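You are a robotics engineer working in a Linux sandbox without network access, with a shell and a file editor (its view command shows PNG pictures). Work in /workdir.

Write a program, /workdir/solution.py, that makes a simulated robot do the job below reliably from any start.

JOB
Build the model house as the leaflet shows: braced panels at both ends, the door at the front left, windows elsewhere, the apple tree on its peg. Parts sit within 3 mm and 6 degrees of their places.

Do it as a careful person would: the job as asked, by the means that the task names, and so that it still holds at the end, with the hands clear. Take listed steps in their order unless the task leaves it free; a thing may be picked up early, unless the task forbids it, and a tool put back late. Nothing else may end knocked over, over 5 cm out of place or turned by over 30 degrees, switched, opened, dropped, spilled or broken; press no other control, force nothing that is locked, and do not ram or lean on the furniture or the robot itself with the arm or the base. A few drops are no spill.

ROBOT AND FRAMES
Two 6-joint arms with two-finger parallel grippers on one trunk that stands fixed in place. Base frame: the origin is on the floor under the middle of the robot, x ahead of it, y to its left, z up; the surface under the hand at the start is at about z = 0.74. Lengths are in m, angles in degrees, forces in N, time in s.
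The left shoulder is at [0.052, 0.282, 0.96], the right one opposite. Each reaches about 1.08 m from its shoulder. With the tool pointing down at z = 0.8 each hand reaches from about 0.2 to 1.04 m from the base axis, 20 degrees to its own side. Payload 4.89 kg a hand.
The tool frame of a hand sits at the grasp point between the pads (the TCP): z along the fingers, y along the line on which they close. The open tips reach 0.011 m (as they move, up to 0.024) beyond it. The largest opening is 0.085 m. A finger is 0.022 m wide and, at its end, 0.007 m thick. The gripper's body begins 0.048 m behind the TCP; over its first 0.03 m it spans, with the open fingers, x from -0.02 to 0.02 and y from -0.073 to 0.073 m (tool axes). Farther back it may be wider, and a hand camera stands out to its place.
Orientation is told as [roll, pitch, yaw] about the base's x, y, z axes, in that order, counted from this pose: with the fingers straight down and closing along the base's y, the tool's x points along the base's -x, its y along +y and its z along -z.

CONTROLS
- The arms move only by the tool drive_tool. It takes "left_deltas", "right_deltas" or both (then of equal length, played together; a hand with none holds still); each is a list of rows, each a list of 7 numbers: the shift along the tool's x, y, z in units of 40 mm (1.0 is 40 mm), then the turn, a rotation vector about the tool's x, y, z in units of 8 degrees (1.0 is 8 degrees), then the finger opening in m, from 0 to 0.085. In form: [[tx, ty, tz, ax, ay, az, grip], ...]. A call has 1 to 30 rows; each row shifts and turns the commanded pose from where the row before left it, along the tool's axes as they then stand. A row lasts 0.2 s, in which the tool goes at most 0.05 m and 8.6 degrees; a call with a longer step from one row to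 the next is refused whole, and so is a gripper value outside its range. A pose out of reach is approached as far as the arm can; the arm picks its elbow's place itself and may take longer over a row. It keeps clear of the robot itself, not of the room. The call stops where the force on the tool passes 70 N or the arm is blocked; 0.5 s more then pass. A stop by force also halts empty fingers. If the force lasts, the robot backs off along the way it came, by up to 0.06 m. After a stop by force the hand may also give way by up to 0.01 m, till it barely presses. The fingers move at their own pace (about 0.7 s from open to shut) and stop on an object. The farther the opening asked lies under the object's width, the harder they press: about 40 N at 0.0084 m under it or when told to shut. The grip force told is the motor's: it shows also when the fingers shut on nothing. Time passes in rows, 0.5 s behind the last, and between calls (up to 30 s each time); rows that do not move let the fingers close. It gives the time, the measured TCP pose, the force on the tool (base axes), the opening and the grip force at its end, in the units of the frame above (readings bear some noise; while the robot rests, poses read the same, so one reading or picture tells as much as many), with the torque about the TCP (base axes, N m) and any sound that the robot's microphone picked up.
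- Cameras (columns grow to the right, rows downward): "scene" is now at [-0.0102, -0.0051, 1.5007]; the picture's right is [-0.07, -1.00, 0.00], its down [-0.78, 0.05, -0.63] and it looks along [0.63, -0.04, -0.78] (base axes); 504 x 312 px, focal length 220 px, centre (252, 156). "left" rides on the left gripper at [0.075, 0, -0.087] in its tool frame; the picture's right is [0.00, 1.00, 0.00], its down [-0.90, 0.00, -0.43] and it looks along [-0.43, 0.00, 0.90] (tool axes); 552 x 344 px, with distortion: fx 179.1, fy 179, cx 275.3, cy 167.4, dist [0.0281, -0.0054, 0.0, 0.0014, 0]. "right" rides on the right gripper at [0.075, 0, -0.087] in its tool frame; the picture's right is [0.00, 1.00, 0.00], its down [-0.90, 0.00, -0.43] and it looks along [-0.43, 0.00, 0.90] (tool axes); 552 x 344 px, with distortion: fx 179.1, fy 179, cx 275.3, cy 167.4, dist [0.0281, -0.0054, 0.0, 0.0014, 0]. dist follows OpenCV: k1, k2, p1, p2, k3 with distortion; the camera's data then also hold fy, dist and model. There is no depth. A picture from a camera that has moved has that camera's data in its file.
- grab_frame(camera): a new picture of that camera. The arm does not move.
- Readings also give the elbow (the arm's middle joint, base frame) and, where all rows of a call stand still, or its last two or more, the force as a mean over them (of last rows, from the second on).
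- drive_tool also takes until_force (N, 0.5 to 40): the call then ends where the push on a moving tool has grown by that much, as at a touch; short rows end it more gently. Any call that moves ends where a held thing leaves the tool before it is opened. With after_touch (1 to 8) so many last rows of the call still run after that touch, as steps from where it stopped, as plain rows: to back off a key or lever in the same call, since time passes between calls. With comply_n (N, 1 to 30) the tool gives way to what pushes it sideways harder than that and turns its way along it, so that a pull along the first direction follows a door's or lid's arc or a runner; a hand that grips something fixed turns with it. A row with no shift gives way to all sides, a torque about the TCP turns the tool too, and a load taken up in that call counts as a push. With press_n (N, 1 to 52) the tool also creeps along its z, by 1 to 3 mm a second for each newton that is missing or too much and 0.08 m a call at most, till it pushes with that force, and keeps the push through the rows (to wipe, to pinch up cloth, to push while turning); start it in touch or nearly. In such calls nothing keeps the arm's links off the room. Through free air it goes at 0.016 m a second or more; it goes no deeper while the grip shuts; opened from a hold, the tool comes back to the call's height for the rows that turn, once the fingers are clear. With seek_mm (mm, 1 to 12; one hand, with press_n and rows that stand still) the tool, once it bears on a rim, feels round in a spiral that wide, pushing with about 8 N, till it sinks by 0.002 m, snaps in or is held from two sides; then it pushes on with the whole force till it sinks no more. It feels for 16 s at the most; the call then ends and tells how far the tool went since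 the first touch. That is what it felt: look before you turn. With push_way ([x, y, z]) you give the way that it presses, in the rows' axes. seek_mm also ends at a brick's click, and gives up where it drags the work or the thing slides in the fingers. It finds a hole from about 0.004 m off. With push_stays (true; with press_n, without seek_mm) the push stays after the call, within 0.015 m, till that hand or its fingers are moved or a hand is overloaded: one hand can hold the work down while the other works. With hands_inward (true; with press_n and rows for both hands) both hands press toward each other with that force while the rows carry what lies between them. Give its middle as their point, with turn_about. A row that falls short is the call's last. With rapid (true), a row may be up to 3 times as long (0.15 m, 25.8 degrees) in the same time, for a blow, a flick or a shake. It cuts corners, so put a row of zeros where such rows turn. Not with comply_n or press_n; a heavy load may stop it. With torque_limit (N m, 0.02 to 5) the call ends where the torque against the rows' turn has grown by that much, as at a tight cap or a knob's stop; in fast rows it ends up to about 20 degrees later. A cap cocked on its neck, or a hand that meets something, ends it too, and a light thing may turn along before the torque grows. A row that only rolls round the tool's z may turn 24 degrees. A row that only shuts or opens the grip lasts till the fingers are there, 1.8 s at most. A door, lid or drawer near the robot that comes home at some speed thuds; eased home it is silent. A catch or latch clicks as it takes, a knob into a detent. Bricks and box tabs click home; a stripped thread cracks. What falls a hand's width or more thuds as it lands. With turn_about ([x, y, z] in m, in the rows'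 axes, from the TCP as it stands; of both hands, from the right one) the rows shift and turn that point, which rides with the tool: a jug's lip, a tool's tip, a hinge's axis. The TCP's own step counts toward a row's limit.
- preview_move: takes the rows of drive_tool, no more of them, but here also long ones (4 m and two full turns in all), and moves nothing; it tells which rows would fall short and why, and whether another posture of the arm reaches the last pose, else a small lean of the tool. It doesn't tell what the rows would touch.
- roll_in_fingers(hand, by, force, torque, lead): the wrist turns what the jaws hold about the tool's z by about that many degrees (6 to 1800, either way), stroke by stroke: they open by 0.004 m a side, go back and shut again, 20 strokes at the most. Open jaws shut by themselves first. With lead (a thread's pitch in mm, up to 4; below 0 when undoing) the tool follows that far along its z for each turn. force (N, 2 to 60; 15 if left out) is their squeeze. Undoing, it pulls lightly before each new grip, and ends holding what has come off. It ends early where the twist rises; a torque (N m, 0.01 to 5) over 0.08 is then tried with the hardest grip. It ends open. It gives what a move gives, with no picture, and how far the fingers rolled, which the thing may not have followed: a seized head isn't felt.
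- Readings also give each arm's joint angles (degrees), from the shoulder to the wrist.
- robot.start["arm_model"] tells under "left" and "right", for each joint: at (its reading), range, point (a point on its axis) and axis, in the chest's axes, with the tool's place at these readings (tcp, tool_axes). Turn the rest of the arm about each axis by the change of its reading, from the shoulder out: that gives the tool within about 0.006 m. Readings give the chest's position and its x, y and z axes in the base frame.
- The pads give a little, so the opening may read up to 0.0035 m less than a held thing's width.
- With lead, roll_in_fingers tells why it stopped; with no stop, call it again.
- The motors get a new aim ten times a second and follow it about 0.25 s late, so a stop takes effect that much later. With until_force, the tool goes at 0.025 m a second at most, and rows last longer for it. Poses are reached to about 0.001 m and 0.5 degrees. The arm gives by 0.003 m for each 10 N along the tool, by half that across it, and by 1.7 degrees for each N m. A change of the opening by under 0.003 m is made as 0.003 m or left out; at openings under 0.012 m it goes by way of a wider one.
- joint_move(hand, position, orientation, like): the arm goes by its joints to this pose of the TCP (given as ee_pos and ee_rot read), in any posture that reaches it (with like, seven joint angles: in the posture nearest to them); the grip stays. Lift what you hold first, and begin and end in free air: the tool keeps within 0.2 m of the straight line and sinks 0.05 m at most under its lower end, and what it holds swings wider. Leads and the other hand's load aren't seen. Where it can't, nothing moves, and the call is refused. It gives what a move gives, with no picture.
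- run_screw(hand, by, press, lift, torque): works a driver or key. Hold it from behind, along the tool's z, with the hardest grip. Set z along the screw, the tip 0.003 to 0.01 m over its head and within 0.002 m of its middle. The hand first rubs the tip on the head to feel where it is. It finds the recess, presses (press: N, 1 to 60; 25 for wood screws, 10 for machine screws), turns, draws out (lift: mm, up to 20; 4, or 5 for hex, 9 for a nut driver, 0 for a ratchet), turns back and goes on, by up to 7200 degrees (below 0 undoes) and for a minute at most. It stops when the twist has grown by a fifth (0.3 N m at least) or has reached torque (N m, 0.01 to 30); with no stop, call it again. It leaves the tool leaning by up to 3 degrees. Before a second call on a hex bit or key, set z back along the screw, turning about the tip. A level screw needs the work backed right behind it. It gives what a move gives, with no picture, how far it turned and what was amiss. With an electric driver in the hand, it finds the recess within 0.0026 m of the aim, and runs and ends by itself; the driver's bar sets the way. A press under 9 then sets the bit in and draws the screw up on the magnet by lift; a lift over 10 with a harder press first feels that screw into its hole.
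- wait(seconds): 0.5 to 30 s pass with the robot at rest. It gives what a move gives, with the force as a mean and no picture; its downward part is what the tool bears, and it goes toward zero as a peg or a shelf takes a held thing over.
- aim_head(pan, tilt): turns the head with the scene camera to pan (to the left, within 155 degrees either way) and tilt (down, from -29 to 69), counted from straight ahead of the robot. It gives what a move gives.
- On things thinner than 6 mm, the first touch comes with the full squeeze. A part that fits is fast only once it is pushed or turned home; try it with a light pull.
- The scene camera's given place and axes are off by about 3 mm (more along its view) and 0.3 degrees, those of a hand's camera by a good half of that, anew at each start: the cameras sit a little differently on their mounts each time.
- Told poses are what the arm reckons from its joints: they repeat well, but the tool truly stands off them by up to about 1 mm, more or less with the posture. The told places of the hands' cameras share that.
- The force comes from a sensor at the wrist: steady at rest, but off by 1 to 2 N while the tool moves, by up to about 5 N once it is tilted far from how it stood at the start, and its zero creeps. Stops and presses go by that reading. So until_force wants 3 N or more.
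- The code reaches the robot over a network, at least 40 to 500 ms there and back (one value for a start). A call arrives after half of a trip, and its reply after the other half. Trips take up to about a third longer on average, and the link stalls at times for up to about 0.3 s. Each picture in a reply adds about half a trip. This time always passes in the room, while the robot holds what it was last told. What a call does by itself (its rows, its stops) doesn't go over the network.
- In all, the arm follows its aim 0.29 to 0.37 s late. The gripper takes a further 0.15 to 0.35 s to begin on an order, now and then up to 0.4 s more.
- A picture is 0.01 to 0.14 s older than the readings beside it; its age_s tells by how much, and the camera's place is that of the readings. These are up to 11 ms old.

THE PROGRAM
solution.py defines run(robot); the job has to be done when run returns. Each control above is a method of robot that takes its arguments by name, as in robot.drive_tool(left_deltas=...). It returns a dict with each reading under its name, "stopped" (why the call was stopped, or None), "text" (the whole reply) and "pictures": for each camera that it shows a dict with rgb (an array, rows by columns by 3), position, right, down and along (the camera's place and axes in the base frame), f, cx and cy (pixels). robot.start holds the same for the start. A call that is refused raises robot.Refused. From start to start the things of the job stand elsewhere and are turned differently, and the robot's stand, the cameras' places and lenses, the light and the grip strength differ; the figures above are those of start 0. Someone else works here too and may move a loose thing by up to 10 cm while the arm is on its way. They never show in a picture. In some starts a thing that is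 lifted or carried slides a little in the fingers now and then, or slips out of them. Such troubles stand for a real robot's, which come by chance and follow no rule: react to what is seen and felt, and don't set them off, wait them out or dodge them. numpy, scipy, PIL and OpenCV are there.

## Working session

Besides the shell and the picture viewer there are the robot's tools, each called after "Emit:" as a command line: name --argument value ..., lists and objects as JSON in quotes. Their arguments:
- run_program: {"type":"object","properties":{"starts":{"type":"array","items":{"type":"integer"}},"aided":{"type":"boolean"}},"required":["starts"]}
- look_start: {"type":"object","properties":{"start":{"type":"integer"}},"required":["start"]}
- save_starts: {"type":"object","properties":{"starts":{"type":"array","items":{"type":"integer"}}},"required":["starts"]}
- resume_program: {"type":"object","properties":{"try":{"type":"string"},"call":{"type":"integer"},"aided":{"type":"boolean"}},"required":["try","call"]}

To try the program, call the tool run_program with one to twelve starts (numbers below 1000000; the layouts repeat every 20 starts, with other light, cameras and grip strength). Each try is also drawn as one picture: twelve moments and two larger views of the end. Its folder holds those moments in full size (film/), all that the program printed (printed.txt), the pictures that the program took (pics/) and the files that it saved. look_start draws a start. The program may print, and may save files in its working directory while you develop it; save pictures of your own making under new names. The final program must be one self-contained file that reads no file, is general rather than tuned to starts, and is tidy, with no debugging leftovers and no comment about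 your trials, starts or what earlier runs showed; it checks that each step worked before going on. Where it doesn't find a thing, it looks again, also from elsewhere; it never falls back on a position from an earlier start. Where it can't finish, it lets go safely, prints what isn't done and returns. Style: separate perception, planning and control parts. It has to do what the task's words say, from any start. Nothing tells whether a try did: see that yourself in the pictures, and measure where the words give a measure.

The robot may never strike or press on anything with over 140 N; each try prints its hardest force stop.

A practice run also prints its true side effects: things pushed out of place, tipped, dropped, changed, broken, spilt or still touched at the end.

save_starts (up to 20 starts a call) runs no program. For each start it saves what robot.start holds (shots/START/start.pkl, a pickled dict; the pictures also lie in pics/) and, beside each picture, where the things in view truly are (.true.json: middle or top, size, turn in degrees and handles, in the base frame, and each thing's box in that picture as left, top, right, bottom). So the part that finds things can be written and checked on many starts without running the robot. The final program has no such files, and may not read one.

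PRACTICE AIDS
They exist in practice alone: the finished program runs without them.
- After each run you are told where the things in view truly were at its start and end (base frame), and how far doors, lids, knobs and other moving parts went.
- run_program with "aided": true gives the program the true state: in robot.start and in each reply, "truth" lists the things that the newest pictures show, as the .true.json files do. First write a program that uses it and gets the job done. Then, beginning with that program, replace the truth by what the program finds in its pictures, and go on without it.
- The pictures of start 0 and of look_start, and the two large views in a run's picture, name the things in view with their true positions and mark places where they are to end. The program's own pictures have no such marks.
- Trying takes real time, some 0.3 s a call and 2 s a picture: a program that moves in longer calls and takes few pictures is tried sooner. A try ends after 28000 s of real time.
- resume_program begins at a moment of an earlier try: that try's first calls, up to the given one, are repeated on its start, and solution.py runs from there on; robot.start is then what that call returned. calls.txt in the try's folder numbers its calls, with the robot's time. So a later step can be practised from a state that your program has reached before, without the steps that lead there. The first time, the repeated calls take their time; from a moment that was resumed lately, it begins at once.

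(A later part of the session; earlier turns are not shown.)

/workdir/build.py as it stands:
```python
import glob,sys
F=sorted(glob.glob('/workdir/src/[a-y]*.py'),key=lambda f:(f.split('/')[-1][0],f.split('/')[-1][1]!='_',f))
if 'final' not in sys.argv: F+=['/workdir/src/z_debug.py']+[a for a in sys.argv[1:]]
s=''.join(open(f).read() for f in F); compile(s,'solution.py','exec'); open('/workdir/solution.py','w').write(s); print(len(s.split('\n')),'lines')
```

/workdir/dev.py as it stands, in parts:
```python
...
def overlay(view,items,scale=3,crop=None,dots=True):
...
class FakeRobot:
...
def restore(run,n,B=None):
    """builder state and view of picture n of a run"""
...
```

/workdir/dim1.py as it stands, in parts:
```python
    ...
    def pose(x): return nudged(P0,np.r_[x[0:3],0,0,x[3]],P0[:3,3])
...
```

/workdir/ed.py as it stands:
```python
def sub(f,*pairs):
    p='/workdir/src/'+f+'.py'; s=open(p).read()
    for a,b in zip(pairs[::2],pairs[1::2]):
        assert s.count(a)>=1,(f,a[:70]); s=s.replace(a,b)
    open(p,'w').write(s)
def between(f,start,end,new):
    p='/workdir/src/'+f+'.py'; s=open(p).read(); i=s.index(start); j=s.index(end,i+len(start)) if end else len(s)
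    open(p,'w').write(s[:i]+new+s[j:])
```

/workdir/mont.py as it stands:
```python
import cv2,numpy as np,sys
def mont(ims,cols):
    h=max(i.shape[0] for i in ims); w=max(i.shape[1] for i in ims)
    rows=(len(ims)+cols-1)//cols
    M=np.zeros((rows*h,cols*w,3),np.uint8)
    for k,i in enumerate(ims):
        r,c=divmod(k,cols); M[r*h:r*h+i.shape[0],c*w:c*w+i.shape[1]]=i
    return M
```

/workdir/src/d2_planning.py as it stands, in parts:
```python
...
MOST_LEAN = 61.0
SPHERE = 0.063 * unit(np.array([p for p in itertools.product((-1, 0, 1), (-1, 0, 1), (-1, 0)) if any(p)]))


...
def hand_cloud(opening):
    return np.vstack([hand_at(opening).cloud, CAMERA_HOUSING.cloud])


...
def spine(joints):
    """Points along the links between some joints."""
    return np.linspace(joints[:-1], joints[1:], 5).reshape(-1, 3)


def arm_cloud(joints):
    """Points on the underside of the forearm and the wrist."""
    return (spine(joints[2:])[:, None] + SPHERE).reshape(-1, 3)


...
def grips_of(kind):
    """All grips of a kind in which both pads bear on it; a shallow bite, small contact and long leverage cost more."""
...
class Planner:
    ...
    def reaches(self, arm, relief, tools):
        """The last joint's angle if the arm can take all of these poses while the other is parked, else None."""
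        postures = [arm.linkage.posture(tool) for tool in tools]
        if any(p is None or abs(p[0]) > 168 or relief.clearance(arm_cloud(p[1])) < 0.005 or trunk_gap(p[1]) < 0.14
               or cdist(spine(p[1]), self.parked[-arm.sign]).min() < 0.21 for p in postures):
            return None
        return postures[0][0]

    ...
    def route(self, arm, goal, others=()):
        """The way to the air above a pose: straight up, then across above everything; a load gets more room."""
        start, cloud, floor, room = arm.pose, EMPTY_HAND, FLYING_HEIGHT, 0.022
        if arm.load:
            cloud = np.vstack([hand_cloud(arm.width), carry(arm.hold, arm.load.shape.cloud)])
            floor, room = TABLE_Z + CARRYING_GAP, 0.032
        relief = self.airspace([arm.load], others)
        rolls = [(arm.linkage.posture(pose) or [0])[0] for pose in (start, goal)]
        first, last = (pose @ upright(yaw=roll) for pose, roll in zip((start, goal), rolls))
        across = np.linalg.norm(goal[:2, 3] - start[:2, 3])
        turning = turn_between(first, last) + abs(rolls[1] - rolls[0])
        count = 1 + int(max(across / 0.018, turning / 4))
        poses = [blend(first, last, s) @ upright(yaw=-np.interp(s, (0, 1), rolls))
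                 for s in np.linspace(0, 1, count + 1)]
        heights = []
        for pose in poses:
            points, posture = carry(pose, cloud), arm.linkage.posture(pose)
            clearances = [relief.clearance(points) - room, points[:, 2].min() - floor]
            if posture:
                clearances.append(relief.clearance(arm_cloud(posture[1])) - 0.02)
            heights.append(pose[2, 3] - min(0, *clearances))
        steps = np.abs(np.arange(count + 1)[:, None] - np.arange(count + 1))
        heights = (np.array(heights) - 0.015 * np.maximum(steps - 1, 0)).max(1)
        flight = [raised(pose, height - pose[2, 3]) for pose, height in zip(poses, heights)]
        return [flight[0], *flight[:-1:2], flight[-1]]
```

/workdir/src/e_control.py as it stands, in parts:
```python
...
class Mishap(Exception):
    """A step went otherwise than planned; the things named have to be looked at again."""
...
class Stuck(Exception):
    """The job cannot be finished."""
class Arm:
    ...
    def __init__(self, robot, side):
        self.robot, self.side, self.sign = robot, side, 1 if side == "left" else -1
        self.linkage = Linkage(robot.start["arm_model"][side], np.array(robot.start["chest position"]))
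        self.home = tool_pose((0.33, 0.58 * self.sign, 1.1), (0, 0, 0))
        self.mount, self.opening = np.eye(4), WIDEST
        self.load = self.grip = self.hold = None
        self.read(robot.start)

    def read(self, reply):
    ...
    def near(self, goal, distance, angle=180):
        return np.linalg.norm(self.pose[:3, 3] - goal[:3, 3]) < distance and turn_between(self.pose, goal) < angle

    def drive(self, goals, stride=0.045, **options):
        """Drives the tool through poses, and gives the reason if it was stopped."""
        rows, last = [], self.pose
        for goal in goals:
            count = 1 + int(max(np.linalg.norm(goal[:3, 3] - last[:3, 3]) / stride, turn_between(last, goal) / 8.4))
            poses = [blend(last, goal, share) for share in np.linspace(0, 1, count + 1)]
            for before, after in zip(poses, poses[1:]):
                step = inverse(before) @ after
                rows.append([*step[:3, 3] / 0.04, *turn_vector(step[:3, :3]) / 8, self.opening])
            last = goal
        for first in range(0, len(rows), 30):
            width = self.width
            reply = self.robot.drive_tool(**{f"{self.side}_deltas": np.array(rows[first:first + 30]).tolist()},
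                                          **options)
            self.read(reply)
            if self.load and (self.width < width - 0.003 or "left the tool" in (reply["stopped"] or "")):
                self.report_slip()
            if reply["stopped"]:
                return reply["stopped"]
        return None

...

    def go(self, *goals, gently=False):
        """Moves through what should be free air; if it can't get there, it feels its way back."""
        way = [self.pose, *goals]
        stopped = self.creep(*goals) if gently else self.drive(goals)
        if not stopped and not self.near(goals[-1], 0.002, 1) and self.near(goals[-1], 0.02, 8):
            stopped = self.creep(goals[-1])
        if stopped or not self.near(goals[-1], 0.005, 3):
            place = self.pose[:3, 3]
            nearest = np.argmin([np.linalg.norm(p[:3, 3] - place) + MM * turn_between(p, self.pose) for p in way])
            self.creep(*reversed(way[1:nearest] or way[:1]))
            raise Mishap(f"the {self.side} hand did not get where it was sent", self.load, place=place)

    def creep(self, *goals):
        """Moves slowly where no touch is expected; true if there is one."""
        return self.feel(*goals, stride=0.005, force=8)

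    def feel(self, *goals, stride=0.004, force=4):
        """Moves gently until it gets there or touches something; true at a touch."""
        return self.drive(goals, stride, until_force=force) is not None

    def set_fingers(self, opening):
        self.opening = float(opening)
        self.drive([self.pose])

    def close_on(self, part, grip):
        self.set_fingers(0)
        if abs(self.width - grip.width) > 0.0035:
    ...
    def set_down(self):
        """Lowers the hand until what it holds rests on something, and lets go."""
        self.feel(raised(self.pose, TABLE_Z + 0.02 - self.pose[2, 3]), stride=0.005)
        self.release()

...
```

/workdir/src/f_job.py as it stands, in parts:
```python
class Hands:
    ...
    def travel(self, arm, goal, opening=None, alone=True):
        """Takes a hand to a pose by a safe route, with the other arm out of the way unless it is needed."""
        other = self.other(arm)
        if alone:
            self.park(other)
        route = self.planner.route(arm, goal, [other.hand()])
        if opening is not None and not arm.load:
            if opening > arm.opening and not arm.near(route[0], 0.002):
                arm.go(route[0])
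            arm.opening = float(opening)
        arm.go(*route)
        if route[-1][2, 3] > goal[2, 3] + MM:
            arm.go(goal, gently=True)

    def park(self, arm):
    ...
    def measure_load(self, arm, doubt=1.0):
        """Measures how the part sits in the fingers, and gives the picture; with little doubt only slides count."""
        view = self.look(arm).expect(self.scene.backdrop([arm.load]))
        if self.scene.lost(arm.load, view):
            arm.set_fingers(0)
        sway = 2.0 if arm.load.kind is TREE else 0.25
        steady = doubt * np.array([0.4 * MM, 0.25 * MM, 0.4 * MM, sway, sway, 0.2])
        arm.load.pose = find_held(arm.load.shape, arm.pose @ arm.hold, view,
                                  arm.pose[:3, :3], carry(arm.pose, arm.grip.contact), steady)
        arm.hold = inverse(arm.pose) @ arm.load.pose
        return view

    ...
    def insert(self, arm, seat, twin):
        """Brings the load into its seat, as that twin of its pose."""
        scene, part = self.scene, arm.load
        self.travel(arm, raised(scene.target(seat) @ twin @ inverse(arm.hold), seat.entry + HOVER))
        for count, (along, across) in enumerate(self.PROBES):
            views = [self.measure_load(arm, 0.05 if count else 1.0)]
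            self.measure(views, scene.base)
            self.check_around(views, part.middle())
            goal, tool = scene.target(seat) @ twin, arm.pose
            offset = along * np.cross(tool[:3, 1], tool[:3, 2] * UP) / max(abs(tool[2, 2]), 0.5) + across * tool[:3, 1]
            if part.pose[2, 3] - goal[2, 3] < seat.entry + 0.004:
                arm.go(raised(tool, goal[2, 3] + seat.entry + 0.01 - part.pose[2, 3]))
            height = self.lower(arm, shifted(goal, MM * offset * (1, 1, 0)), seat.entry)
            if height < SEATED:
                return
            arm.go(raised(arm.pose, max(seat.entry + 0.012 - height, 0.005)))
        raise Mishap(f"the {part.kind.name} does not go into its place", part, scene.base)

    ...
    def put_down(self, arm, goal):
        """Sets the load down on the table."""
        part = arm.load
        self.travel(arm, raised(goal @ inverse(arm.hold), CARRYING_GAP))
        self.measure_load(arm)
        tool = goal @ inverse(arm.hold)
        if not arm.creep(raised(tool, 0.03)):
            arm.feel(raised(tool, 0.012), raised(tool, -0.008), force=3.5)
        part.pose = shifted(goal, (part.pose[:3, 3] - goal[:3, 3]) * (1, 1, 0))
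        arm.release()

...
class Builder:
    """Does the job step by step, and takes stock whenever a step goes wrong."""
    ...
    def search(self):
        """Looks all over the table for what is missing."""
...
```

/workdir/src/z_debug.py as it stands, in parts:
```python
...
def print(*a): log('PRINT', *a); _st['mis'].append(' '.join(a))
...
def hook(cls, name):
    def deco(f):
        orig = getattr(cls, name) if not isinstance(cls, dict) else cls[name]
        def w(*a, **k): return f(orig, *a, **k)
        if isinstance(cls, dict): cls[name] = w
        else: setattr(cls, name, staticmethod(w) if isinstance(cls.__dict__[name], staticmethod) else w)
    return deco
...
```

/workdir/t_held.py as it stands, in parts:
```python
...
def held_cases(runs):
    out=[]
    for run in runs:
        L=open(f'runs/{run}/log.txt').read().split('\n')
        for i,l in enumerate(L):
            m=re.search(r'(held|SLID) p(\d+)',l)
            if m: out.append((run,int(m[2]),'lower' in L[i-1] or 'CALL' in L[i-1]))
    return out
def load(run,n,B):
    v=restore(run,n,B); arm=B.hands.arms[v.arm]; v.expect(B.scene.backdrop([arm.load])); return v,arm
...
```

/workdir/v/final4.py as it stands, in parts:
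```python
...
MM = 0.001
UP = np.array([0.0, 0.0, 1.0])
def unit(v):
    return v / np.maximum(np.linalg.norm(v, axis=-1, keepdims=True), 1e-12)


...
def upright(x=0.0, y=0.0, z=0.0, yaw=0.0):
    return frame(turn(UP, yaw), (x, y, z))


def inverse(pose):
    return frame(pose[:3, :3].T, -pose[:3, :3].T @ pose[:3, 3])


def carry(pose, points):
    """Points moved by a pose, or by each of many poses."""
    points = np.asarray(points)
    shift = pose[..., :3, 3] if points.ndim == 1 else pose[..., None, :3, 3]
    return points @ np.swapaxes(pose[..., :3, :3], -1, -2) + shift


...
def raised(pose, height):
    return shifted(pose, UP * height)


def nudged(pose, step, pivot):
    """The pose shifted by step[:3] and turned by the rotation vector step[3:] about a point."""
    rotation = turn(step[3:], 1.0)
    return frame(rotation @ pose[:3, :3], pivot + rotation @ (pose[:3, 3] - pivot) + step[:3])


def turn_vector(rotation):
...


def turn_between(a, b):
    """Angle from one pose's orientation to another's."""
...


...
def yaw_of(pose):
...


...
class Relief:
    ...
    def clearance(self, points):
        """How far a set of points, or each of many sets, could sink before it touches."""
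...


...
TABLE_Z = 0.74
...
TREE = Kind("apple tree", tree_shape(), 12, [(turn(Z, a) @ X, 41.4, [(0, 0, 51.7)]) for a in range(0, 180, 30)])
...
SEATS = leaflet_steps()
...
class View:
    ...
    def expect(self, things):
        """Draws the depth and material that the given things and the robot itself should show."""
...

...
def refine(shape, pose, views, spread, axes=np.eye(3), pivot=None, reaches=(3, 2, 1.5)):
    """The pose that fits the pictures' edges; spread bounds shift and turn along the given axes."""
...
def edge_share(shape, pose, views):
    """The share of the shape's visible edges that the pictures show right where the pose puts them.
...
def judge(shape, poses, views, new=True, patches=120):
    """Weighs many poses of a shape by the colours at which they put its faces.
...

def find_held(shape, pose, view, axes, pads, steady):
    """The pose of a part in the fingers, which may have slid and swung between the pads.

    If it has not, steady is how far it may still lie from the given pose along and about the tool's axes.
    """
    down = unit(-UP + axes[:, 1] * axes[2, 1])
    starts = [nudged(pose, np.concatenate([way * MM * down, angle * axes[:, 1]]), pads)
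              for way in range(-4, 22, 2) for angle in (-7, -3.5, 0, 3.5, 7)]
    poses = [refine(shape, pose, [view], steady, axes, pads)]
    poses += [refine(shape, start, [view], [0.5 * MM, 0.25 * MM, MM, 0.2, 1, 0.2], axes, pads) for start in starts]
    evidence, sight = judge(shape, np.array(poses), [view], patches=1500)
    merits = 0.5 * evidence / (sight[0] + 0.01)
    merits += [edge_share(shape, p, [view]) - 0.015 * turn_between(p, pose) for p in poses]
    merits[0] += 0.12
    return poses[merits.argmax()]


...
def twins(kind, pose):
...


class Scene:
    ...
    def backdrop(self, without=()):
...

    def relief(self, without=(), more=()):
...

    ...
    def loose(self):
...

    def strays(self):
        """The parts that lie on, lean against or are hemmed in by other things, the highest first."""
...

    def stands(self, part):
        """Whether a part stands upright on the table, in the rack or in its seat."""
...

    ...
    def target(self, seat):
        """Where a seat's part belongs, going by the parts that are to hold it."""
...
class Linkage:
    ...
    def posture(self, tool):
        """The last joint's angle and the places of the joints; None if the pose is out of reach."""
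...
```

```bash
cd /workdir; grep -n "^def \|^class " src/a_geometry.py; grep -n "def ball" -A10 src/a_geometry.py; grep -n "def turn_between" -A6 src/a_geometry.py; cat > v/t2.py <<'E'
from dev import *
B=Builder(FakeRobot(15)); ims=[]
for n in (175,176,187,193,205):
    v=restore('033_start4015',n,B); arm=B.hands.arms[v.arm]; v.expect(B.scene.backdrop([arm.load]))
    ims.append(overlay(v,[(TREE.shape,arm.pose@arm.hold)],4,crop=130))
v=restore('033_start4015',174,B); t=[p for p in B.scene.parts if p.kind is TREE][0]; v.expect(B.scene.backdrop([t])); ims.append(overlay(v,[(TREE.shape,t.pose)],4,crop=130))
cv2.imwrite('v/m.png',np.vstack([np.hstack(ims[:3]),np.hstack(ims[3:])]))
E
PYTHONPATH=$PYTHONPATH:. python v/t2.py; for d in runs/033_*; do awk '/DO install 19/{f=1} f&&/held|SLID|lower/{print FILENAME, $0; n++; if(n==2) exit}' $d/log.txt; done | cut -c1-170
```

```text
28:def unit(v):
32:def wrap(angle, period=360.0):
36:def frame(rotation=np.eye(3), position=(0, 0, 0)):
43:def turn(axis, angle):
48:def turns(vectors):
53:def frames(rotations, positions):
59:def upright(x=0.0, y=0.0, z=0.0, yaw=0.0):
63:def inverse(pose):
67:def carry(pose, points):
74:def shifted(pose, offset):
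78:def raised(pose, height):
82:def nudged(pose, step, pivot):
88:def turn_vector(rotation):
92:def turn_between(a, b):
98:def swing(a, b):
106:def blend(a, b, share):
111:def yaw_of(pose):
115:def tilt_of(pose):
119:class Solid:
182:def box(x, y, z, material):
188:def around(middle, size):
192:def prism(x, outline, material):
197:def lathe(profile, material, at=(0, 0), sides=14):
204:def ball(middle, radius, material, rings=6, sides=12):
210:def slotted(size, z, columns, rows, slot, material):
221:class Shape:
297:class Relief:
204:def ball(middle, radius, material, rings=6, sides=12):
205-    angles = (np.arange(rings) + 0.5) * np.pi / rings
206-    profile = [(radius * np.sin(a), middle[2] + radius * np.cos(a)) for a in angles]
207-    return lathe(profile, material, middle[:2], sides)
208-
209-
210-def slotted(size, z, columns, rows, slot, material):
211-    """The boxes that make up a plate with a grid of rectangular holes."""
212-    def between(length, middles, width):
213-        cuts = [-length / 2] + [end for m in middles for end in around(m, width)] + [length / 2]
214-        return list(zip(cuts[::2], cuts[1::2]))
92:def turn_between(a, b):
93-    """Angle from one pose's orientation to another's."""
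94-    cosine = (np.sum(a[:3, :3] * b[:3, :3]) - 1) / 2
95-    return np.degrees(np.arccos(np.clip(cosine, -1, 1)))
96-
97-
98-def swing(a, b):
runs/033_start3019/log.txt 1395.9   held p172 [ 0.3   0.6  -0.71] [-0.71  0.94 -0.  ] w0.0412 [0.62 0.85] e0.65 
runs/033_start3019/log.txt 1401.2   lower d[0.2 0.0 0.2|0.1 0.1 -0.2] F [0.4, -1.7, 1.2] [0.2, -0.04, 0.04]
runs/033_start4000/log.txt 1058.5   held p139 [ 0.18  0.08 -0.69] [0.24 0.56 0.  ] w0.0416 [0.55 0.86] e0.69 
runs/033_start4000/log.txt 1062.6   lower d[-0.2 -0.5 10.2|-0.0 -0.1 -0.0] F [0.0, 0.7, -0.9] [-0.08, -0.02, -0.03]
runs/033_start4002/log.txt 1084.8   held p148 [ 0.46 -0.04 -2.32] [0.03 0.26 0.  ] w0.0416 [0.61 0.85] e0.66 
runs/033_start4002/log.txt 1091.2   lower d[-0.2 -0.0 2.0|0.1 0.4 -0.5] F [-1.0, -1.9, 7.4] [-0.03, 0.04, -0.01]
runs/033_start4004/log.txt 1285.5   held p150 [ 0.58  0.1  -0.42] [-0.14  0.91  0.  ] w0.0416 [0.58 0.86] e0.65 
runs/033_start4004/log.txt 1291.1   lower d[0.2 -0.3 0.6|-0.1 0.0 0.0] F [-0.6, 1.4, 1.9] [-0.12, -0.1, 0.01]
runs/033_start4006/log.txt 1432.9   held p168 [ 0.34  0.57 -0.28] [-0.68  0.75  0.  ] w0.0416 [0.54 0.86] e0.68 
runs/033_start4006/log.txt 1438.8   lower d[-0.8 -0.8 0.2|-0.4 0.1 -0.1] F [0.6, -0.3, 1.0] [0.07, 0.11, 0.03]
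runs/033_start4009/log.txt 1100.2   held p143 [ 0.26  0.5  -0.29] [-0.36  0.31 -0.01] w0.0405 [0.6  0.86] e0.63 
runs/033_start4009/log.txt 1104.9   lower d[0.6 0.0 0.4|0.0 -0.2 -0.2] F [0.7, -0.3, 0.1] [0.05, 0.01, 0.0]
runs/033_start4013/log.txt 1209.7   held p164 [-0.43 -0.32 -0.62] [ 0.58  0.23 -0.  ] w0.0416 [0.58 0.86] e0.60 
runs/033_start4013/log.txt 1214.1   lower d[0.5 -0.0 0.4|-0.1 -0.3 -0.0] F [0.9, -0.3, 0.5] [0.05, 0.08, 0.0]
runs/033_start4015/log.txt 1250.3   held p175 [ 0.76 -1.75 -0.43] [2.1  1.66 0.  ] w0.0416 [0.63 0.86] e0.29 
runs/033_start4015/log.txt 1254.0   lower d[-0.2 -0.7 11.1|-0.2 -0.1 0.0] F [0.9, 0.2, 0.0] [-0.01, 0.11, 0.04]
runs/033_start4016/log.txt 1050.4   held p145 [-0.35  1.05 -0.64] [-0.87  0.28 -0.  ] w0.0415 [0.67 0.86] e0.59 
runs/033_start4016/log.txt 1054.7   lower d[0.6 0.8 0.5|0.1 -0.4 0.1] F [1.4, -1.3, 1.5] [0.16, 0.13, 0.01]
runs/033_start4017/log.txt 1384.5   held p173 [-0.24  0.49 -0.62] [-0.79  0.39 -0.  ] w0.0416 [0.57 0.86] e0.67 
runs/033_start4017/log.txt 1389.5   lower d[-0.0 0.1 0.7|-0.1 0.3 -0.4] F [-0.1, 0.5, 0.7] [-0.06, -0.03, 0.03]
```

View /workdir/v/m.png

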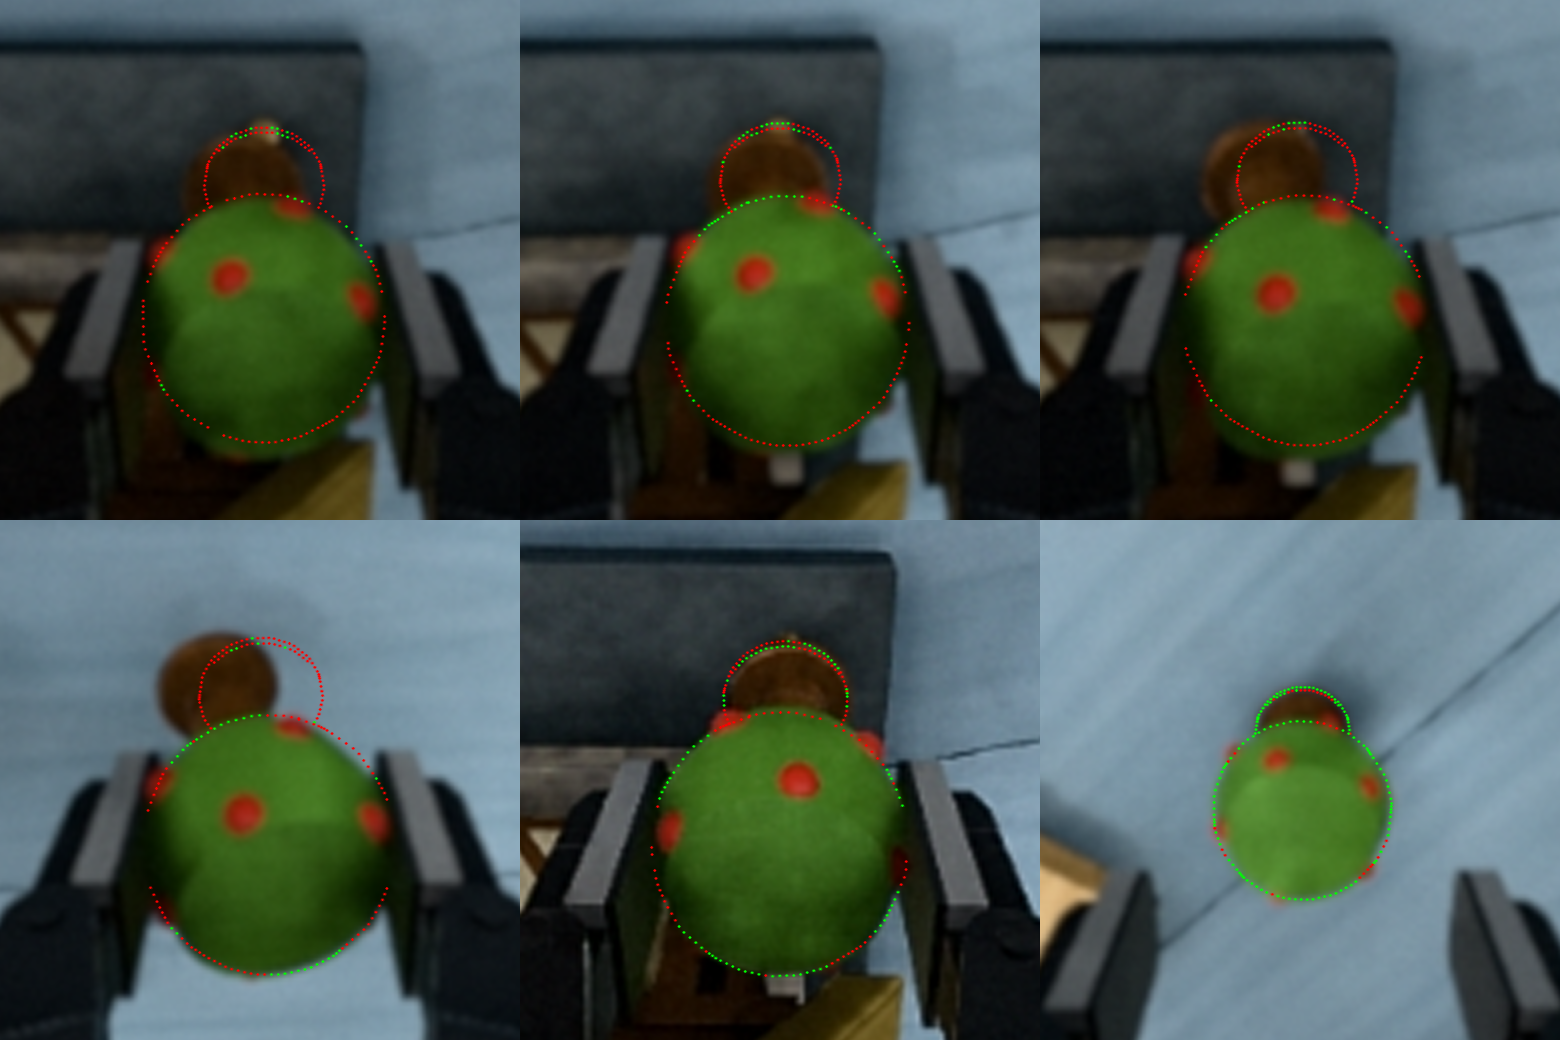

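```bash
cd /workdir; cp -r src v/src_before_9; python - <<'E'
from ed import *
between('c2_search','def find_held(','    evidence, sight = judge(shape, np.array(poses), [view], patches=1500)\n    merits = 0.5','''def find_held(shape, pose, view, axes, pads, doubt, rounded):
    """The pose of a part in the fingers, which may have slid and swung between the pads, and rolled if it is round.

    If it has done none of that, doubt scales how far it may still lie from the given pose.
    """
    sway, rolls = (2.0, (-12, -6, 0, 6, 12)) if rounded else (0.25, (0,))
    steady = doubt * np.array([0.4 * MM, 0.25 * MM, 0.4 * MM, sway, sway, 0.2])
    down = unit(-UP + axes[:, 1] * axes[2, 1])
    starts = [nudged(pose, np.concatenate([way * MM * down, axes @ (roll, angle, 0)]), pads)
              for way in range(-4, 22, 2) for angle in (-7, -3.5, 0, 3.5, 7) for roll in rolls]
    poses = [refine(shape, pose, [view], steady, axes, pads)]
    poses += [refine(shape, start, [view], [0.5 * MM, 0.25 * MM, MM, 0.8 * sway, 1, 0.2], axes, pads)
              for start in starts]
''')
sub('f_job','''        sway = 2.0 if arm.load.kind is TREE else 0.25
        steady = doubt * np.array([0.4 * MM, 0.25 * MM, 0.4 * MM, sway, sway, 0.2])
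        arm.load.pose = find_held(arm.load.shape, arm.pose @ arm.hold, view,
                                  arm.pose[:3, :3], carry(arm.pose, arm.grip.contact), steady)
''','''        arm.load.pose = find_held(arm.load.shape, arm.pose @ arm.hold, view, arm.pose[:3, :3],
                                  carry(arm.pose, arm.grip.contact), doubt, arm.load.kind is TREE)
''',
'''                arm.go(route[0])
            arm.opening = float(opening)
        arm.go(*route)
        if route[-1][2, 3] > goal[2, 3] + MM:
            arm.go(goal, gently=True)
''','''                arm.drive(route[:1])
            arm.opening = float(opening)
        arm.go(*route, goal, gently=route[-1][2, 3] > goal[2, 3] + MM)
''',
'''            goal, tool = scene.target(seat) @ twin, arm.pose
''','''            goal, tool = scene.target(seat) @ twin, arm.pose
            if scene.relief([part]).clearance(carry(goal @ inverse(arm.hold), hand_cloud(arm.width))) < 0:
                raise Mishap(f"the {part.kind.name} hangs askew in the fingers", part)
''')
between('e_control','    def go(self, *goals, gently=False):','    def set_fingers(','''    def go(self, *goals, gently=False):
        """Moves through what should be free air, the last leg gently if asked; failing that, it feels its way back."""
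        way = [self.pose, *goals]
        stopped = (self.drive(goals[:-1]) or self.creep(goals[-1])) if gently else self.drive(goals)
        if not stopped and not self.near(goals[-1], 0.002, 1) and self.near(goals[-1], 0.02, 8):
            stopped = self.creep(goals[-1])
        if stopped or not self.near(goals[-1], 0.005, 3):
            place = self.pose[:3, 3]
            leg = np.argmin([apart(a, self.pose) + apart(self.pose, b) - apart(a, b) for a, b in zip(way, goals)])
            self.creep(*reversed(way[1:leg + 1] or way[:1]))
            raise Mishap(f"the {self.side} hand did not get where it was sent", self.load, place=place)

    def creep(self, *goals):
        """Moves slowly where no touch is expected, and gives the reason if it was stopped."""
        return self.drive(goals, 0.005, until_force=8)

    def feel(self, *goals, stride=0.004, force=4):
        """Moves gently until it gets there or the hand touches something; true at a touch."""
        start = self.pose
        stopped = self.drive(goals, stride, until_force=force)
        if stopped and "blocked" in stopped:
            self.creep(start)
            raise Mishap(f"the {self.side} arm was blocked", self.load, place=start[:3, 3])
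        return stopped is not None

''')
sub('e_control','''            if reply["stopped"]:
                return''','''            if reply["stopped"] and "blocked" in reply["stopped"]:
                self.blocked_at.append(self.pose)
            if reply["stopped"]:
                return''',
'''        self.load = self.grip = self.hold = None
''','''        self.load = self.grip = self.hold = None
        self.blocked_at = []
''',
'''        self.feel(raised(self.pose, TABLE_Z + 0.02 - self.pose[2, 3]), stride=0.005)
''','''        self.drive([raised(self.pose, TABLE_Z + 0.02 - self.pose[2, 3])], 0.005, until_force=4)
''')
sub('f_job','''        if not arm.creep(raised(tool, 0.03)):
''','''        if not arm.feel(raised(tool, 0.03), force=8):
''')
sub('a_geometry','''def swing(a, b):''','''def apart(a, b):
    """How far two poses lie from each other; a degree counts as a millimetre."""
    return np.linalg.norm(a[:3, 3] - b[:3, 3]) + MM * turn_between(a, b)


def swing(a, b):''')
sub('d2_planning','''SPHERE = 0.063 * unit(np.array([p for p in itertools.product((-1, 0, 1), (-1, 0, 1), (-1, 0)) if any(p)]))
''','''# The lower half of a ball that encloses a joint of the arm, at points close enough for no part to fit between them.
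BOWL = MM * np.array([(x, y, -np.sqrt(68 ** 2 - x ** 2 - y ** 2))
                      for x, y in itertools.product(range(-66, 67, 6), repeat=2) if np.hypot(x, y) < 68])
''',
'''    return (spine(joints[2:])[:, None] + SPHERE).reshape(-1, 3)''','''    return (spine(joints[2:-1])[:, None] + BOWL).reshape(-1, 3)''',
'''        postures = [arm.linkage.posture(tool) for tool in tools]
''','''        if any(apart(tool, pose) < 0.06 for tool in tools for pose in arm.blocked_at):
            return None
        postures = [arm.linkage.posture(tool) for tool in tools]
''',
'return [flight[0], *flight[:-1:2], flight[-1]]','return [flight[0], *flight[:-1:2], flight[-1], flight[-1]]')
E
cat > v/t3.py <<'E'
from dev import *
B=Builder(FakeRobot(17)); v=restore('033_start4017',50,B); arm=B.hands.arms[0]
print(len(BOWL)); rel=B.scene.relief([arm.load])
for dz in (0,-0.0045,-0.06):
    r,j=arm.linkage.posture(raised(arm.pose,dz)); t=time.time(); c=rel.clearance(arm_cloud(j)); print(dz,'clear %.4f'%c,'%.5f s'%(time.time()-t))
# tree in the hand: new estimate against the one that was logged, and the hand's room at every insertion
import re,os
for d in sorted(glob.glob('runs/0*/log.txt')):
    run=d.split('/')[1]; cur=None
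    if not run[:3] in('019','020','033'): continue
    for l in open(d):
        if ' DO ' in l: cur=l
        m=re.search(r'(held|SLID) p(\d+)',l)
        if m and cur and 'install 19' in cur:
            cur=None; n=int(m[2]); B=Builder(FakeRobot(int(run.split('start')[1].split('_')[0]))); v=restore(run,n,B); arm=B.hands.arms[v.arm]
            v.expect(B.scene.backdrop([arm.load])); pose=arm.pose@arm.hold; t=time.time()
            g=min(grips_of(TREE),key=lambda g:apart(g.pose,inverse(arm.hold)))
            p=find_held(TREE.shape,pose,v,arm.pose[:3,:3],carry(arm.pose,g.contact),1.0,True); R=arm.pose[:3,:3].T
            goal=B.scene.target(SEATS[19])@upright(yaw=yaw_of(pose)-yaw_of(B.scene.target(SEATS[19])))
            print(run,n,'old',l[l.index('['):l.index(' w0')],'| new',R@(p-pose)[:3,3]*1000,R@turn_vector(p[:3,:3]@pose[:3,:3].T),'e%.2f'%edge_share(TREE.shape,p,[v]),'room %.3f'%B.scene.relief([arm.load]).clearance(carry(goal@inverse(p)@arm.pose,hand_cloud(arm.width))),'%.1fs'%(time.time()-t),flush=True)
E
PYTHONPATH=$PYTHONPATH:. python v/t3.py
```

```text
405
0 clear 0.0075 0.00030 s
-0.0045 clear 0.0030 0.00023 s
-0.06 clear -0.0525 0.00020 s
019_start19 145 old [-0.09 -0.07 -0.42] [-0.18  0.15  0.  ] | new [-0.09 -0.07 -0.42] [-0.18  0.15  0.  ] e0.60 room 0.008 2.8s
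019_start31 152 old [-0.37 -0.05 -0.27] [-0.25 -0.41  0.  ] | new [-0.37 -0.05 -0.27] [-0.25 -0.41  0.  ] e0.54 room 0.027 2.2s
019_start36 149 old [ 0.4  -0.08 -0.54] [0.38 0.52 0.  ] | new [ 0.4  -0.08 -0.54] [0.38 0.52 0.  ] e0.62 room 0.010 2.7s
019_start37 172 old [-0.43  0.72 -0.65] [-0.69  0.   -0.  ] | new [-0.43  0.72 -0.65] [-0.69  0.   -0.  ] e0.69 room 0.011 2.7s
020_start20 168 old [-0.14 -0.15 -0.72] [-0.04  0.39  0.  ] | new [-0.14 -0.15 -0.72] [-0.04  0.39  0.  ] e0.66 room 0.011 2.6s
020_start21 158 old [-0.03 -0.06 -0.37] [ 0.    0.47 -0.  ] | new [-0.03 -0.06 -0.37] [ 0.    0.47 -0.  ] e0.59 room 0.011 2.6s
020_start22 168 old [-0.26  0.04 -0.49] [ 0.21 -0.01  0.  ] | new [-0.26  0.04 -0.49] [ 0.21 -0.01  0.  ] e0.67 room 0.006 2.6s
020_start23 181 old [-0.26  0.04 -0.38] [0.25 0.19 0.  ] | new [-0.26  0.04 -0.38] [0.25 0.19 0.  ] e0.62 room 0.011 2.6s
020_start24 160 old [-0.26  0.26 -0.65] [-0.54  0.31 -0.  ] | new [-0.26  0.26 -0.65] [-0.54  0.31 -0.  ] e0.64 room 0.014 2.6s
020_start36 147 old [-0.57  0.87 -0.6 ] [-0.42  0.05  0.01] | new [-0.57  0.87 -0.6 ] [-0.42  0.05  0.01] e0.68 room 0.011 2.6s
033_start3019 172 old [ 0.3   0.6  -0.71] [-0.71  0.94 -0.  ] | new [ 0.3   0.6  -0.71] [-0.71  0.94 -0.  ] e0.65 room 0.009 2.6s
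033_start4000 139 old [ 0.18  0.08 -0.69] [0.24 0.56 0.  ] | new [ 0.18  0.08 -0.69] [0.24 0.56 0.  ] e0.69 room 0.010 2.6s
033_start4002 148 old [ 0.46 -0.04 -2.32] [0.03 0.26 0.  ] | new [ 0.29 -0.05 -1.43] [0.07 0.9  0.  ] e0.66 room 0.010 2.6s
033_start4004 150 old [ 0.58  0.1  -0.42] [-0.14  0.91  0.  ] | new [ 0.58  0.1  -0.42] [-0.14  0.91  0.  ] e0.65 room 0.013 2.7s
033_start4006 168 old [ 0.34  0.57 -0.28] [-0.68  0.75  0.  ] | new [ 0.34  0.57 -0.28] [-0.68  0.75  0.  ] e0.68 room 0.015 2.8s
033_start4009 143 old [ 0.26  0.5  -0.29] [-0.36  0.31 -0.01] | new [ 0.26  0.5  -0.29] [-0.36  0.31 -0.01] e0.63 room 0.012 2.7s
033_start4013 164 old [-0.43 -0.32 -0.62] [ 0.58  0.23 -0.  ] | new [-0.43 -0.32 -0.62] [ 0.58  0.23 -0.  ] e0.60 room 0.009 2.7s
033_start4015 175 old [ 0.76 -1.75 -0.43] [2.1  1.66 0.  ] | new [-0.45 -5.3  -3.14] [ 5.72 -0.24  0.01] e0.58 room -0.007 2.8s
033_start4015 205 old [-0.59  1.26  0.02] [-1.38 -0.66  0.  ] | new [-0.59  1.26  0.02] [-1.38 -0.66  0.  ] e0.64 room 0.010 2.8s
033_start4016 145 old [-0.35  1.05 -0.64] [-0.87  0.28 -0.  ] | new [-0.35  1.05 -0.64] [-0.87  0.28 -0.  ] e0.59 room 0.012 2.8s
033_start4017 173 old [-0.24  0.49 -0.62] [-0.79  0.39 -0.  ] | new [-0.24  0.49 -0.62] [-0.79  0.39 -0.  ] e0.67 room 0.013 2.8s
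```

```bash
cd /workdir; python - <<'E'
from ed import *
sub('d2_planning','np.sqrt(68 ** 2','np.sqrt(74 ** 2','range(-66, 67, 6), repeat=2) if np.hypot(x, y) < 68','range(-72, 73, 8), repeat=2) if np.hypot(x, y) < 74')
E
cat > v/t4.py <<'E'
from dev import *
import re, multiprocessing as mp
def one(d):
    run=d.split('/')[1]; cur=None; out=[]; B=Builder(FakeRobot(int(run.split('start')[1].split('_')[0])))
    for l in open(d):
        if ' DO ' in l: cur=re.search(r'DO install (\d+)',l)
        m=re.search(r'(held|SLID) p(\d+)',l)
        if m and cur:
            seat=SEATS[int(cur[1])]; cur=None; n=int(m[2]); v=restore(run,n,B); arm=B.hands.arms[v.arm]; k=arm.load.kind
            if k is TREE: continue
            v.expect(B.scene.backdrop([arm.load])); pose=arm.pose@arm.hold
            g=min(grips_of(k),key=lambda g:apart(g.pose,inverse(arm.hold)))
            p=find_held(k.shape,pose,v,arm.pose[:3,:3],carry(arm.pose,g.contact),1.0,False)
            goal=min(twins(k,B.scene.target(seat)),key=lambda t:turn_between(t,pose))
            out.append((B.scene.relief([arm.load]).clearance(carry(goal@inverse(p)@arm.pose,hand_cloud(arm.width))),k.name,n))
    return run,len(out),['%.4f %s p%d'%o for o in sorted(out)[:3]]
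with mp.Pool(2) as P:
    for r in P.imap(one,sorted(glob.glob('runs/033*/log.txt')+glob.glob('runs/020*/log.txt'))): print(*r,flush=True)
E
nproc; time PYTHONPATH=$PYTHONPATH:. python v/t4.py
```

```text
2
020_start20 19 ['0.0019 ridge strip p136', '0.0195 gable p122', '0.0196 gable p117']
020_start21 19 ['0.0026 ridge strip p127', '0.0193 gable p113', '0.0196 gable p108']
020_start22 19 ['0.0025 ridge strip p137', '0.0191 gable p123', '0.0193 gable p118']
020_start23 19 ['0.0027 ridge strip p148', '0.0192 gable p118', '0.0200 gable p123']
020_start24 19 ['0.0017 ridge strip p129', '0.0189 gable p115', '0.0196 gable p110']
020_start36 19 ['0.0017 ridge strip p115', '0.0147 gable p101', '0.0187 gable p96']
033_start3019 19 ['0.0020 ridge strip p135', '0.0197 gable p113', '0.0232 post p30']
033_start4000 19 ['0.0015 ridge strip p120', '0.0194 gable p106', '0.0196 gable p101']
033_start4002 19 ['0.0020 ridge strip p122', '0.0197 gable p108', '0.0198 gable p103']
033_start4004 19 ['0.0020 ridge strip p117', '0.0200 gable p103', '0.0201 gable p98']
033_start4006 19 ['0.0014 ridge strip p143', '0.0192 gable p129', '0.0193 gable p124']
033_start4009 19 ['0.0020 ridge strip p122', '0.0190 gable p108', '0.0198 gable p103']
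033_start4013 19 ['0.0020 ridge strip p135', '0.0231 post p59', '0.0236 post p30']
033_start4015 19 ['0.0022 ridge strip p147', '0.0193 gable p112', '0.0230 post p56']
033_start4016 19 ['0.0024 ridge strip p126', '0.0197 gable p107', '0.0200 gable p112']
033_start4017 19 ['0.0023 ridge strip p148', '0.0195 gable p129', '0.0205 gable p134']
real	1m57.292s
user	3m50.755s
sys	0m0.849s
```

```bash
cd /workdir; (timeout 3000 python t_sim.py 2,8,12,13,15,16,17,19 14 > v/sim_new.txt 2>&1; echo done) 
```

```text
done
```

```bash
cd /workdir; awk -F: '{print $2}' v/sim_new.txt | sed 's/  [0-9]*s$//' | sort | uniq -c | sort -rn; grep -E "STUCK|LONG" v/sim_new.txt; sort -t' ' -k1,1 v/sim_new.txt | awk '{t=$NF; sub("s","",t); if(t>25) print}'
```

```text
     25  hand inst
     20  inst
     14  POST
     14  GABL
     14  CHIM
     13  WIND
     11  stand inst
      1  drag inst
1500 roof         at [ 0.59 -0.23] up [ 0.   0.8 -0.6]: hand inst  3s
1600 ridge strip  at [0.57 0.23] up [-1.  0.  0.]: hand inst  6s
1602 ridge strip  at [ 0.53 -0.23] up [-1.  0.  0.]: hand inst  5s
1603 ridge strip  at [0.48 0.2 ] up [1. 0. 0.]: hand inst  4s
1605 ridge strip  at [0.7  0.05] up [-1.  0.  0.]: hand inst  3s
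1608 ridge strip  at [0.67 0.05] up [1. 0. 0.]: hand inst  5s
1609 ridge strip  at [0.4  0.09] up [-1.  0.  0.]: hand inst  3s
1610 ridge strip  at [0.56 0.13] up [1. 0. 0.]: hand inst  4s
1613 ridge strip  at [0.63 0.13] up [-1.  0.  0.]: hand inst  5s
1903 apple tree   at [0.72 0.14] up [-0.  -0.3 -1. ]: hand inst  5s
1904 apple tree   at [0.59 0.2 ] up [ 0.1  0.3 -1. ]: hand inst  4s
1905 apple tree   at [ 0.67 -0.17] up [-0.9 -0.5  0.1]: hand inst  4s
1907 apple tree   at [0.71 0.03] up [ 0.   0.3 -1. ]: hand inst  5s
1908 apple tree   at [ 0.42 -0.01] up [0.  1.  0.1]: stand inst  3s
1910 apple tree   at [0.7 0.1] up [ 0.5 -0.9  0.1]: stand inst  3s
1911 apple tree   at [ 0.57 -0.1 ] up [-0.5  0.9  0.1]: stand inst  4s
1913 apple tree   at [ 0.67 -0.08] up [0.2 1.  0.1]: drag inst  4s
203 post         at [ 0.55 -0.08] up [-0.  0. -1.]: POST:inst  3s
205 post         at [0.61 0.08] up [-0.  0. -1.]: POST:inst  3s
```

```bash
cd /workdir; timeout 560 python t_sim.py 5,7,10,11,14,18 28 > v/sim_new.txt 2>&1; sed -E 's/^[^:]*: //; s/  [0-9]+s$//' v/sim_new.txt | sort | uniq -c | sort -rn; grep -E "STUCK|LONG" v/sim_new.txt; wc -l v/sim_new.txt
```

```text
     86 hand inst
     42 stand inst
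     21 lay stand inst
     13 inst
      2 drag lay stand inst
      1 lay hand inst
      1 ROOF:stand hand inst
      1 APPL:stand lay stand inst
      1 APPL:stand hand inst
168 v/sim_new.txt
```

```bash
cd /workdir; python - <<'E'
from ed import *
sub('f_job','hand_cloud(arm.width))) < 0:','hand_cloud(arm.width))) < -0.002:')
E
cat > v/sparse.py <<'E'
BOWL = 0.063 * unit(np.array([p for p in itertools.product((-1, 0, 1), (-1, 0, 1), (-1, 0)) if any(p)]))
@hook(Builder, 'advance')
def _(o, self):
    if not self.scene.strays() and _st['n'] > 3 and all(self.scene.stands(p) for p in self.scene.loose()): raise Stuck('test over')
    if _st['n'] > 30: raise Stuck('test over')
    return o(self)
E
python mkres.py 033_start4017 47 v/sparse.py
```

```text
2425 lines
033_start4017 call 141
```

Emit:
resume_program --try "033_start4017" --call 141

```text
start 4017: the program ran to its end; ended at 489 s after 55 calls; force stops 0; side effects: none; picture: runs/035_start4017/film.png
truly, at the start (base frame, m): slate base middle [0.571, -0.009, 0.755], turned -92.0 degrees; grooved post middle [0.442, -0.298, 0.783], turned 54.0 degrees; grooved post middle [0.541, -0.494, 0.783], turned 163.0 degrees; grooved post middle [0.331, -0.27, 0.783], turned 97.0 degrees; grooved post middle [0.747, 0.008, 0.783], turned -86.0 degrees; grooved post middle [0.745, -0.156, 0.783], turned 40.0 degrees; grooved post middle [0.502, -0.311, 0.783], turned -156.0 degrees; braced panel middle [0.677, -0.329, 0.779], turned -85.0 degrees; braced panel middle [0.718, -0.235, 0.779], turned -85.0 degrees; window panel middle [0.727, -0.325, 0.779], turned -85.0 degrees; window panel middle [0.627, -0.334, 0.779], turned -85.0 degrees; window panel middle [0.669, -0.24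, 0.779], turned -85.0 degrees; door panel middle [0.619, -0.245, 0.779], turned -85.0 degrees; loft floor middle [0.342, 0.195, 0.752], turned 2.0 degrees; gable middle [0.544, -0.425, 0.771], turned -69.0 degrees; gable middle [0.754, -0.413, 0.771], turned -85.0 degrees
truly, at the end (base frame, m): slate base middle [0.571, -0.009, 0.755], turned -92.0 degrees; grooved post middle [0.442, -0.298, 0.783], turned 54.0 degrees; grooved post middle [0.541, -0.494, 0.783], turned 163.0 degrees; grooved post middle [0.331, -0.27, 0.783], turned 97.0 degrees; grooved post middle [0.612, 0.083, 0.801], turned -92.0 degrees; grooved post middle [0.609, 0.007, 0.801], turned 88.0 degrees; grooved post middle [0.48, 0.409, 0.783], turned -119.0 degrees; braced panel middle [0.677, -0.329, 0.779], turned -85.0 degrees; braced panel middle [0.718, -0.235, 0.779], turned -85.0 degrees; window panel middle [0.727, -0.325, 0.779], turned -85.0 degrees; window panel middle [0.627, -0.334, 0.779], turned -85.0 degrees; window panel middle [0.669, -0.24, 0.779], turned -85.0 degrees; door panel middle [0.619, -0.245, 0.779], turned -85.0 degrees; loft floor middle [0.342, 0.195, 0.752], turned 2.0 degrees; gable middle [0.544, -0.425, 0.771], turned -69.0 degrees; gable middle [0.754, -0.413, 0.771], turned -85.0 degrees
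11 mishaps; ['Not in place: 1 x apple tree.'] seated 2 real 339
```

```bash
cd /workdir; cut -c1-230 runs/035*/log.txt; python mkres.py 033_start4015 171
```

```text
 369.3 locate post True p4 (598.5 -110.7 781.6 y-1.4 t90.3) [3.94 4.01] e0.79  5s
 369.3   follow base True p4 d[0.0 0.0 0.0|0.0 0.0 -0.0] [3.56 4.55] e0.93 
 369.3   follow rack True p4 d[0.2 0.1 0.0|0.0 0.0 -0.2] [1.96 2.11] e0.88 
 401.8 locate post True p8 (598.3 -110.7 781.1 y-1.5 t90.1) [3.88 3.93] e0.84  5s
 401.8   follow base True p8 d[0.1 -0.0 0.0|0.0 0.0 -0.0] [3.43 4.4 ] e0.97 
 401.8   follow rack True p8 d[-0.2 0.2 0.0|0.0 0.0 0.1] [1.56 1.65] e0.89 
 401.8 DO shift (400.0 50.0 740.0 y-30.0 t0.0) post right g[  0. -18.  48.] w22 lean 30>60  p8 real 278
 419.2   follow post True p10 d[0.2 1.0 0.3|1.1 0.0 -1.1] [1.92 1.94] e0.80 
 430.4   held p11 [0.14 0.12 0.14] [-0.18  0.02  0.21] w0.0220 [0.8  0.86] e0.78 
 433.5    CALL 174 ['until_force'] stopped in row 4 (right hand): the arm was blocked (forearm on something outside); the commanded pose is now t  
 434.7 PRINT Looking again: the right arm was blocked.
 439.7   held p12 [0.22 0.33 0.16] [-0.06  0.04  0.09] w0.0220 [0.78 0.86] e0.78 
 479.7   follow base True p16 d[3.6 -1.3 0.0|0.0 0.0 -0.1] [0.76 1.02] e0.84 
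 479.7   follow rack True p16 d[3.9 -3.2 0.0|0.0 0.0 -0.8] [0.42 0.49] e0.86 
 479.7   follow post True p16 d[-0.2 -1.3 0.0|0.0 0.0 -0.7] [1.37 2.48] e0.87 
 479.7 PRINT Stopped: test over.
 479.7 PRINT Not in place: 4 x post.
 479.7 PRINT Not in place: 2 x braced panel.
 479.7 PRINT Not in place: 3 x window panel.
 479.7 PRINT Not in place: 1 x door panel.
 479.7 PRINT Not in place: 1 x loft floor.
 479.7 PRINT Not in place: 2 x gable.
 479.7 PRINT Not in place: 1 x roof.
 479.7 PRINT Not in place: 1 x ridge strip.
 479.7 PRINT Not in place: 2 x chimney.
 479.7 PRINT Not in place: 1 x apple tree.
2419 lines
033_start4015 call 623
```

```bash
cd /workdir; python mkres.py 033_start4015 171
```

```text
2419 lines
033_start4015 call 623
```

Emit:
resume_program --try "033_start4015" --call 623

```text
start 4015: the program ran to its end; ended at 1321 s after 41 calls; force stops 0; side effects: none; picture: runs/036_start4015/film.png
truly, at the start (base frame, m): slate base middle [0.392, -0.059, 0.755], turned 167.0 degrees; grooved post middle [0.522, -0.212, 0.783], turned -56.0 degrees; grooved post middle [0.493, -0.484, 0.783], turned 93.0 degrees; grooved post middle [0.418, -0.481, 0.783], turned -10.0 degrees; grooved post middle [0.748, -0.508, 0.783], turned -94.0 degrees; grooved post middle [0.76, -0.212, 0.783], turned 75.0 degrees; grooved post middle [0.357, -0.278, 0.783], turned 34.0 degrees; braced panel middle [0.648, -0.396, 0.779], turned -77.0 degrees; braced panel middle [0.676, -0.297, 0.779], turned -77.0 degrees; window panel middle [0.696, -0.385, 0.779], turned -77.0 degrees; window panel middle [0.599, -0.408, 0.779], turned -77.0 degrees; window panel middle [0.627, -0.309, 0.779], turned -77.0 degrees; door panel middle [0.579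, -0.32, 0.779], turned -77.0 degrees; loft floor middle [0.47, 0.187, 0.752], turned 6.0 degrees; gable middle [0.457, -0.412, 0.771], turned -90.0 degrees; gable middle [0.591, -0.496, 0.771], turned -69.0 degrees
truly, at the end (base frame, m): slate base middle [0.392, -0.059, 0.755], turned 167.0 degrees; grooved post middle [0.475, -0.118, 0.801], turned -14.0 degrees; grooved post middle [0.418, -0.026, 0.801], turned 168.0 degrees; grooved post middle [0.343, -0.009, 0.801], turned -13.0 degrees; grooved post middle [0.327, -0.083, 0.801], turned 77.0 degrees; grooved post middle [0.401, -0.1, 0.801], turned 77.0 degrees; braced panel middle [0.336, -0.046, 0.803], turned -103.0 degrees; braced panel middle [0.484, -0.081, 0.803], turned -103.0 degrees; window panel middle [0.38, -0.017, 0.803], turned -13.0 degrees; window panel middle [0.363, -0.091, 0.803], turned -13.0 degrees; window panel middle [0.438, -0.109, 0.803], turned -13.0 degrees; door panel middle [0.456, -0.035, 0.803], turned -14.0 degrees; loft floor middle [0.409, -0.063, 0.849], turned -13.0 degrees; gable middle [0.484, -0.08, 0.874], turned -13.0 degrees; gable middle [0.335, -0.046, 0.874], turned -13.0 degrees; thatched roof middle [0.41, -0.063, 0.889], turned 167.0 degrees
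0 mishaps; ['The house is built.'] seated 20 real 1223
```

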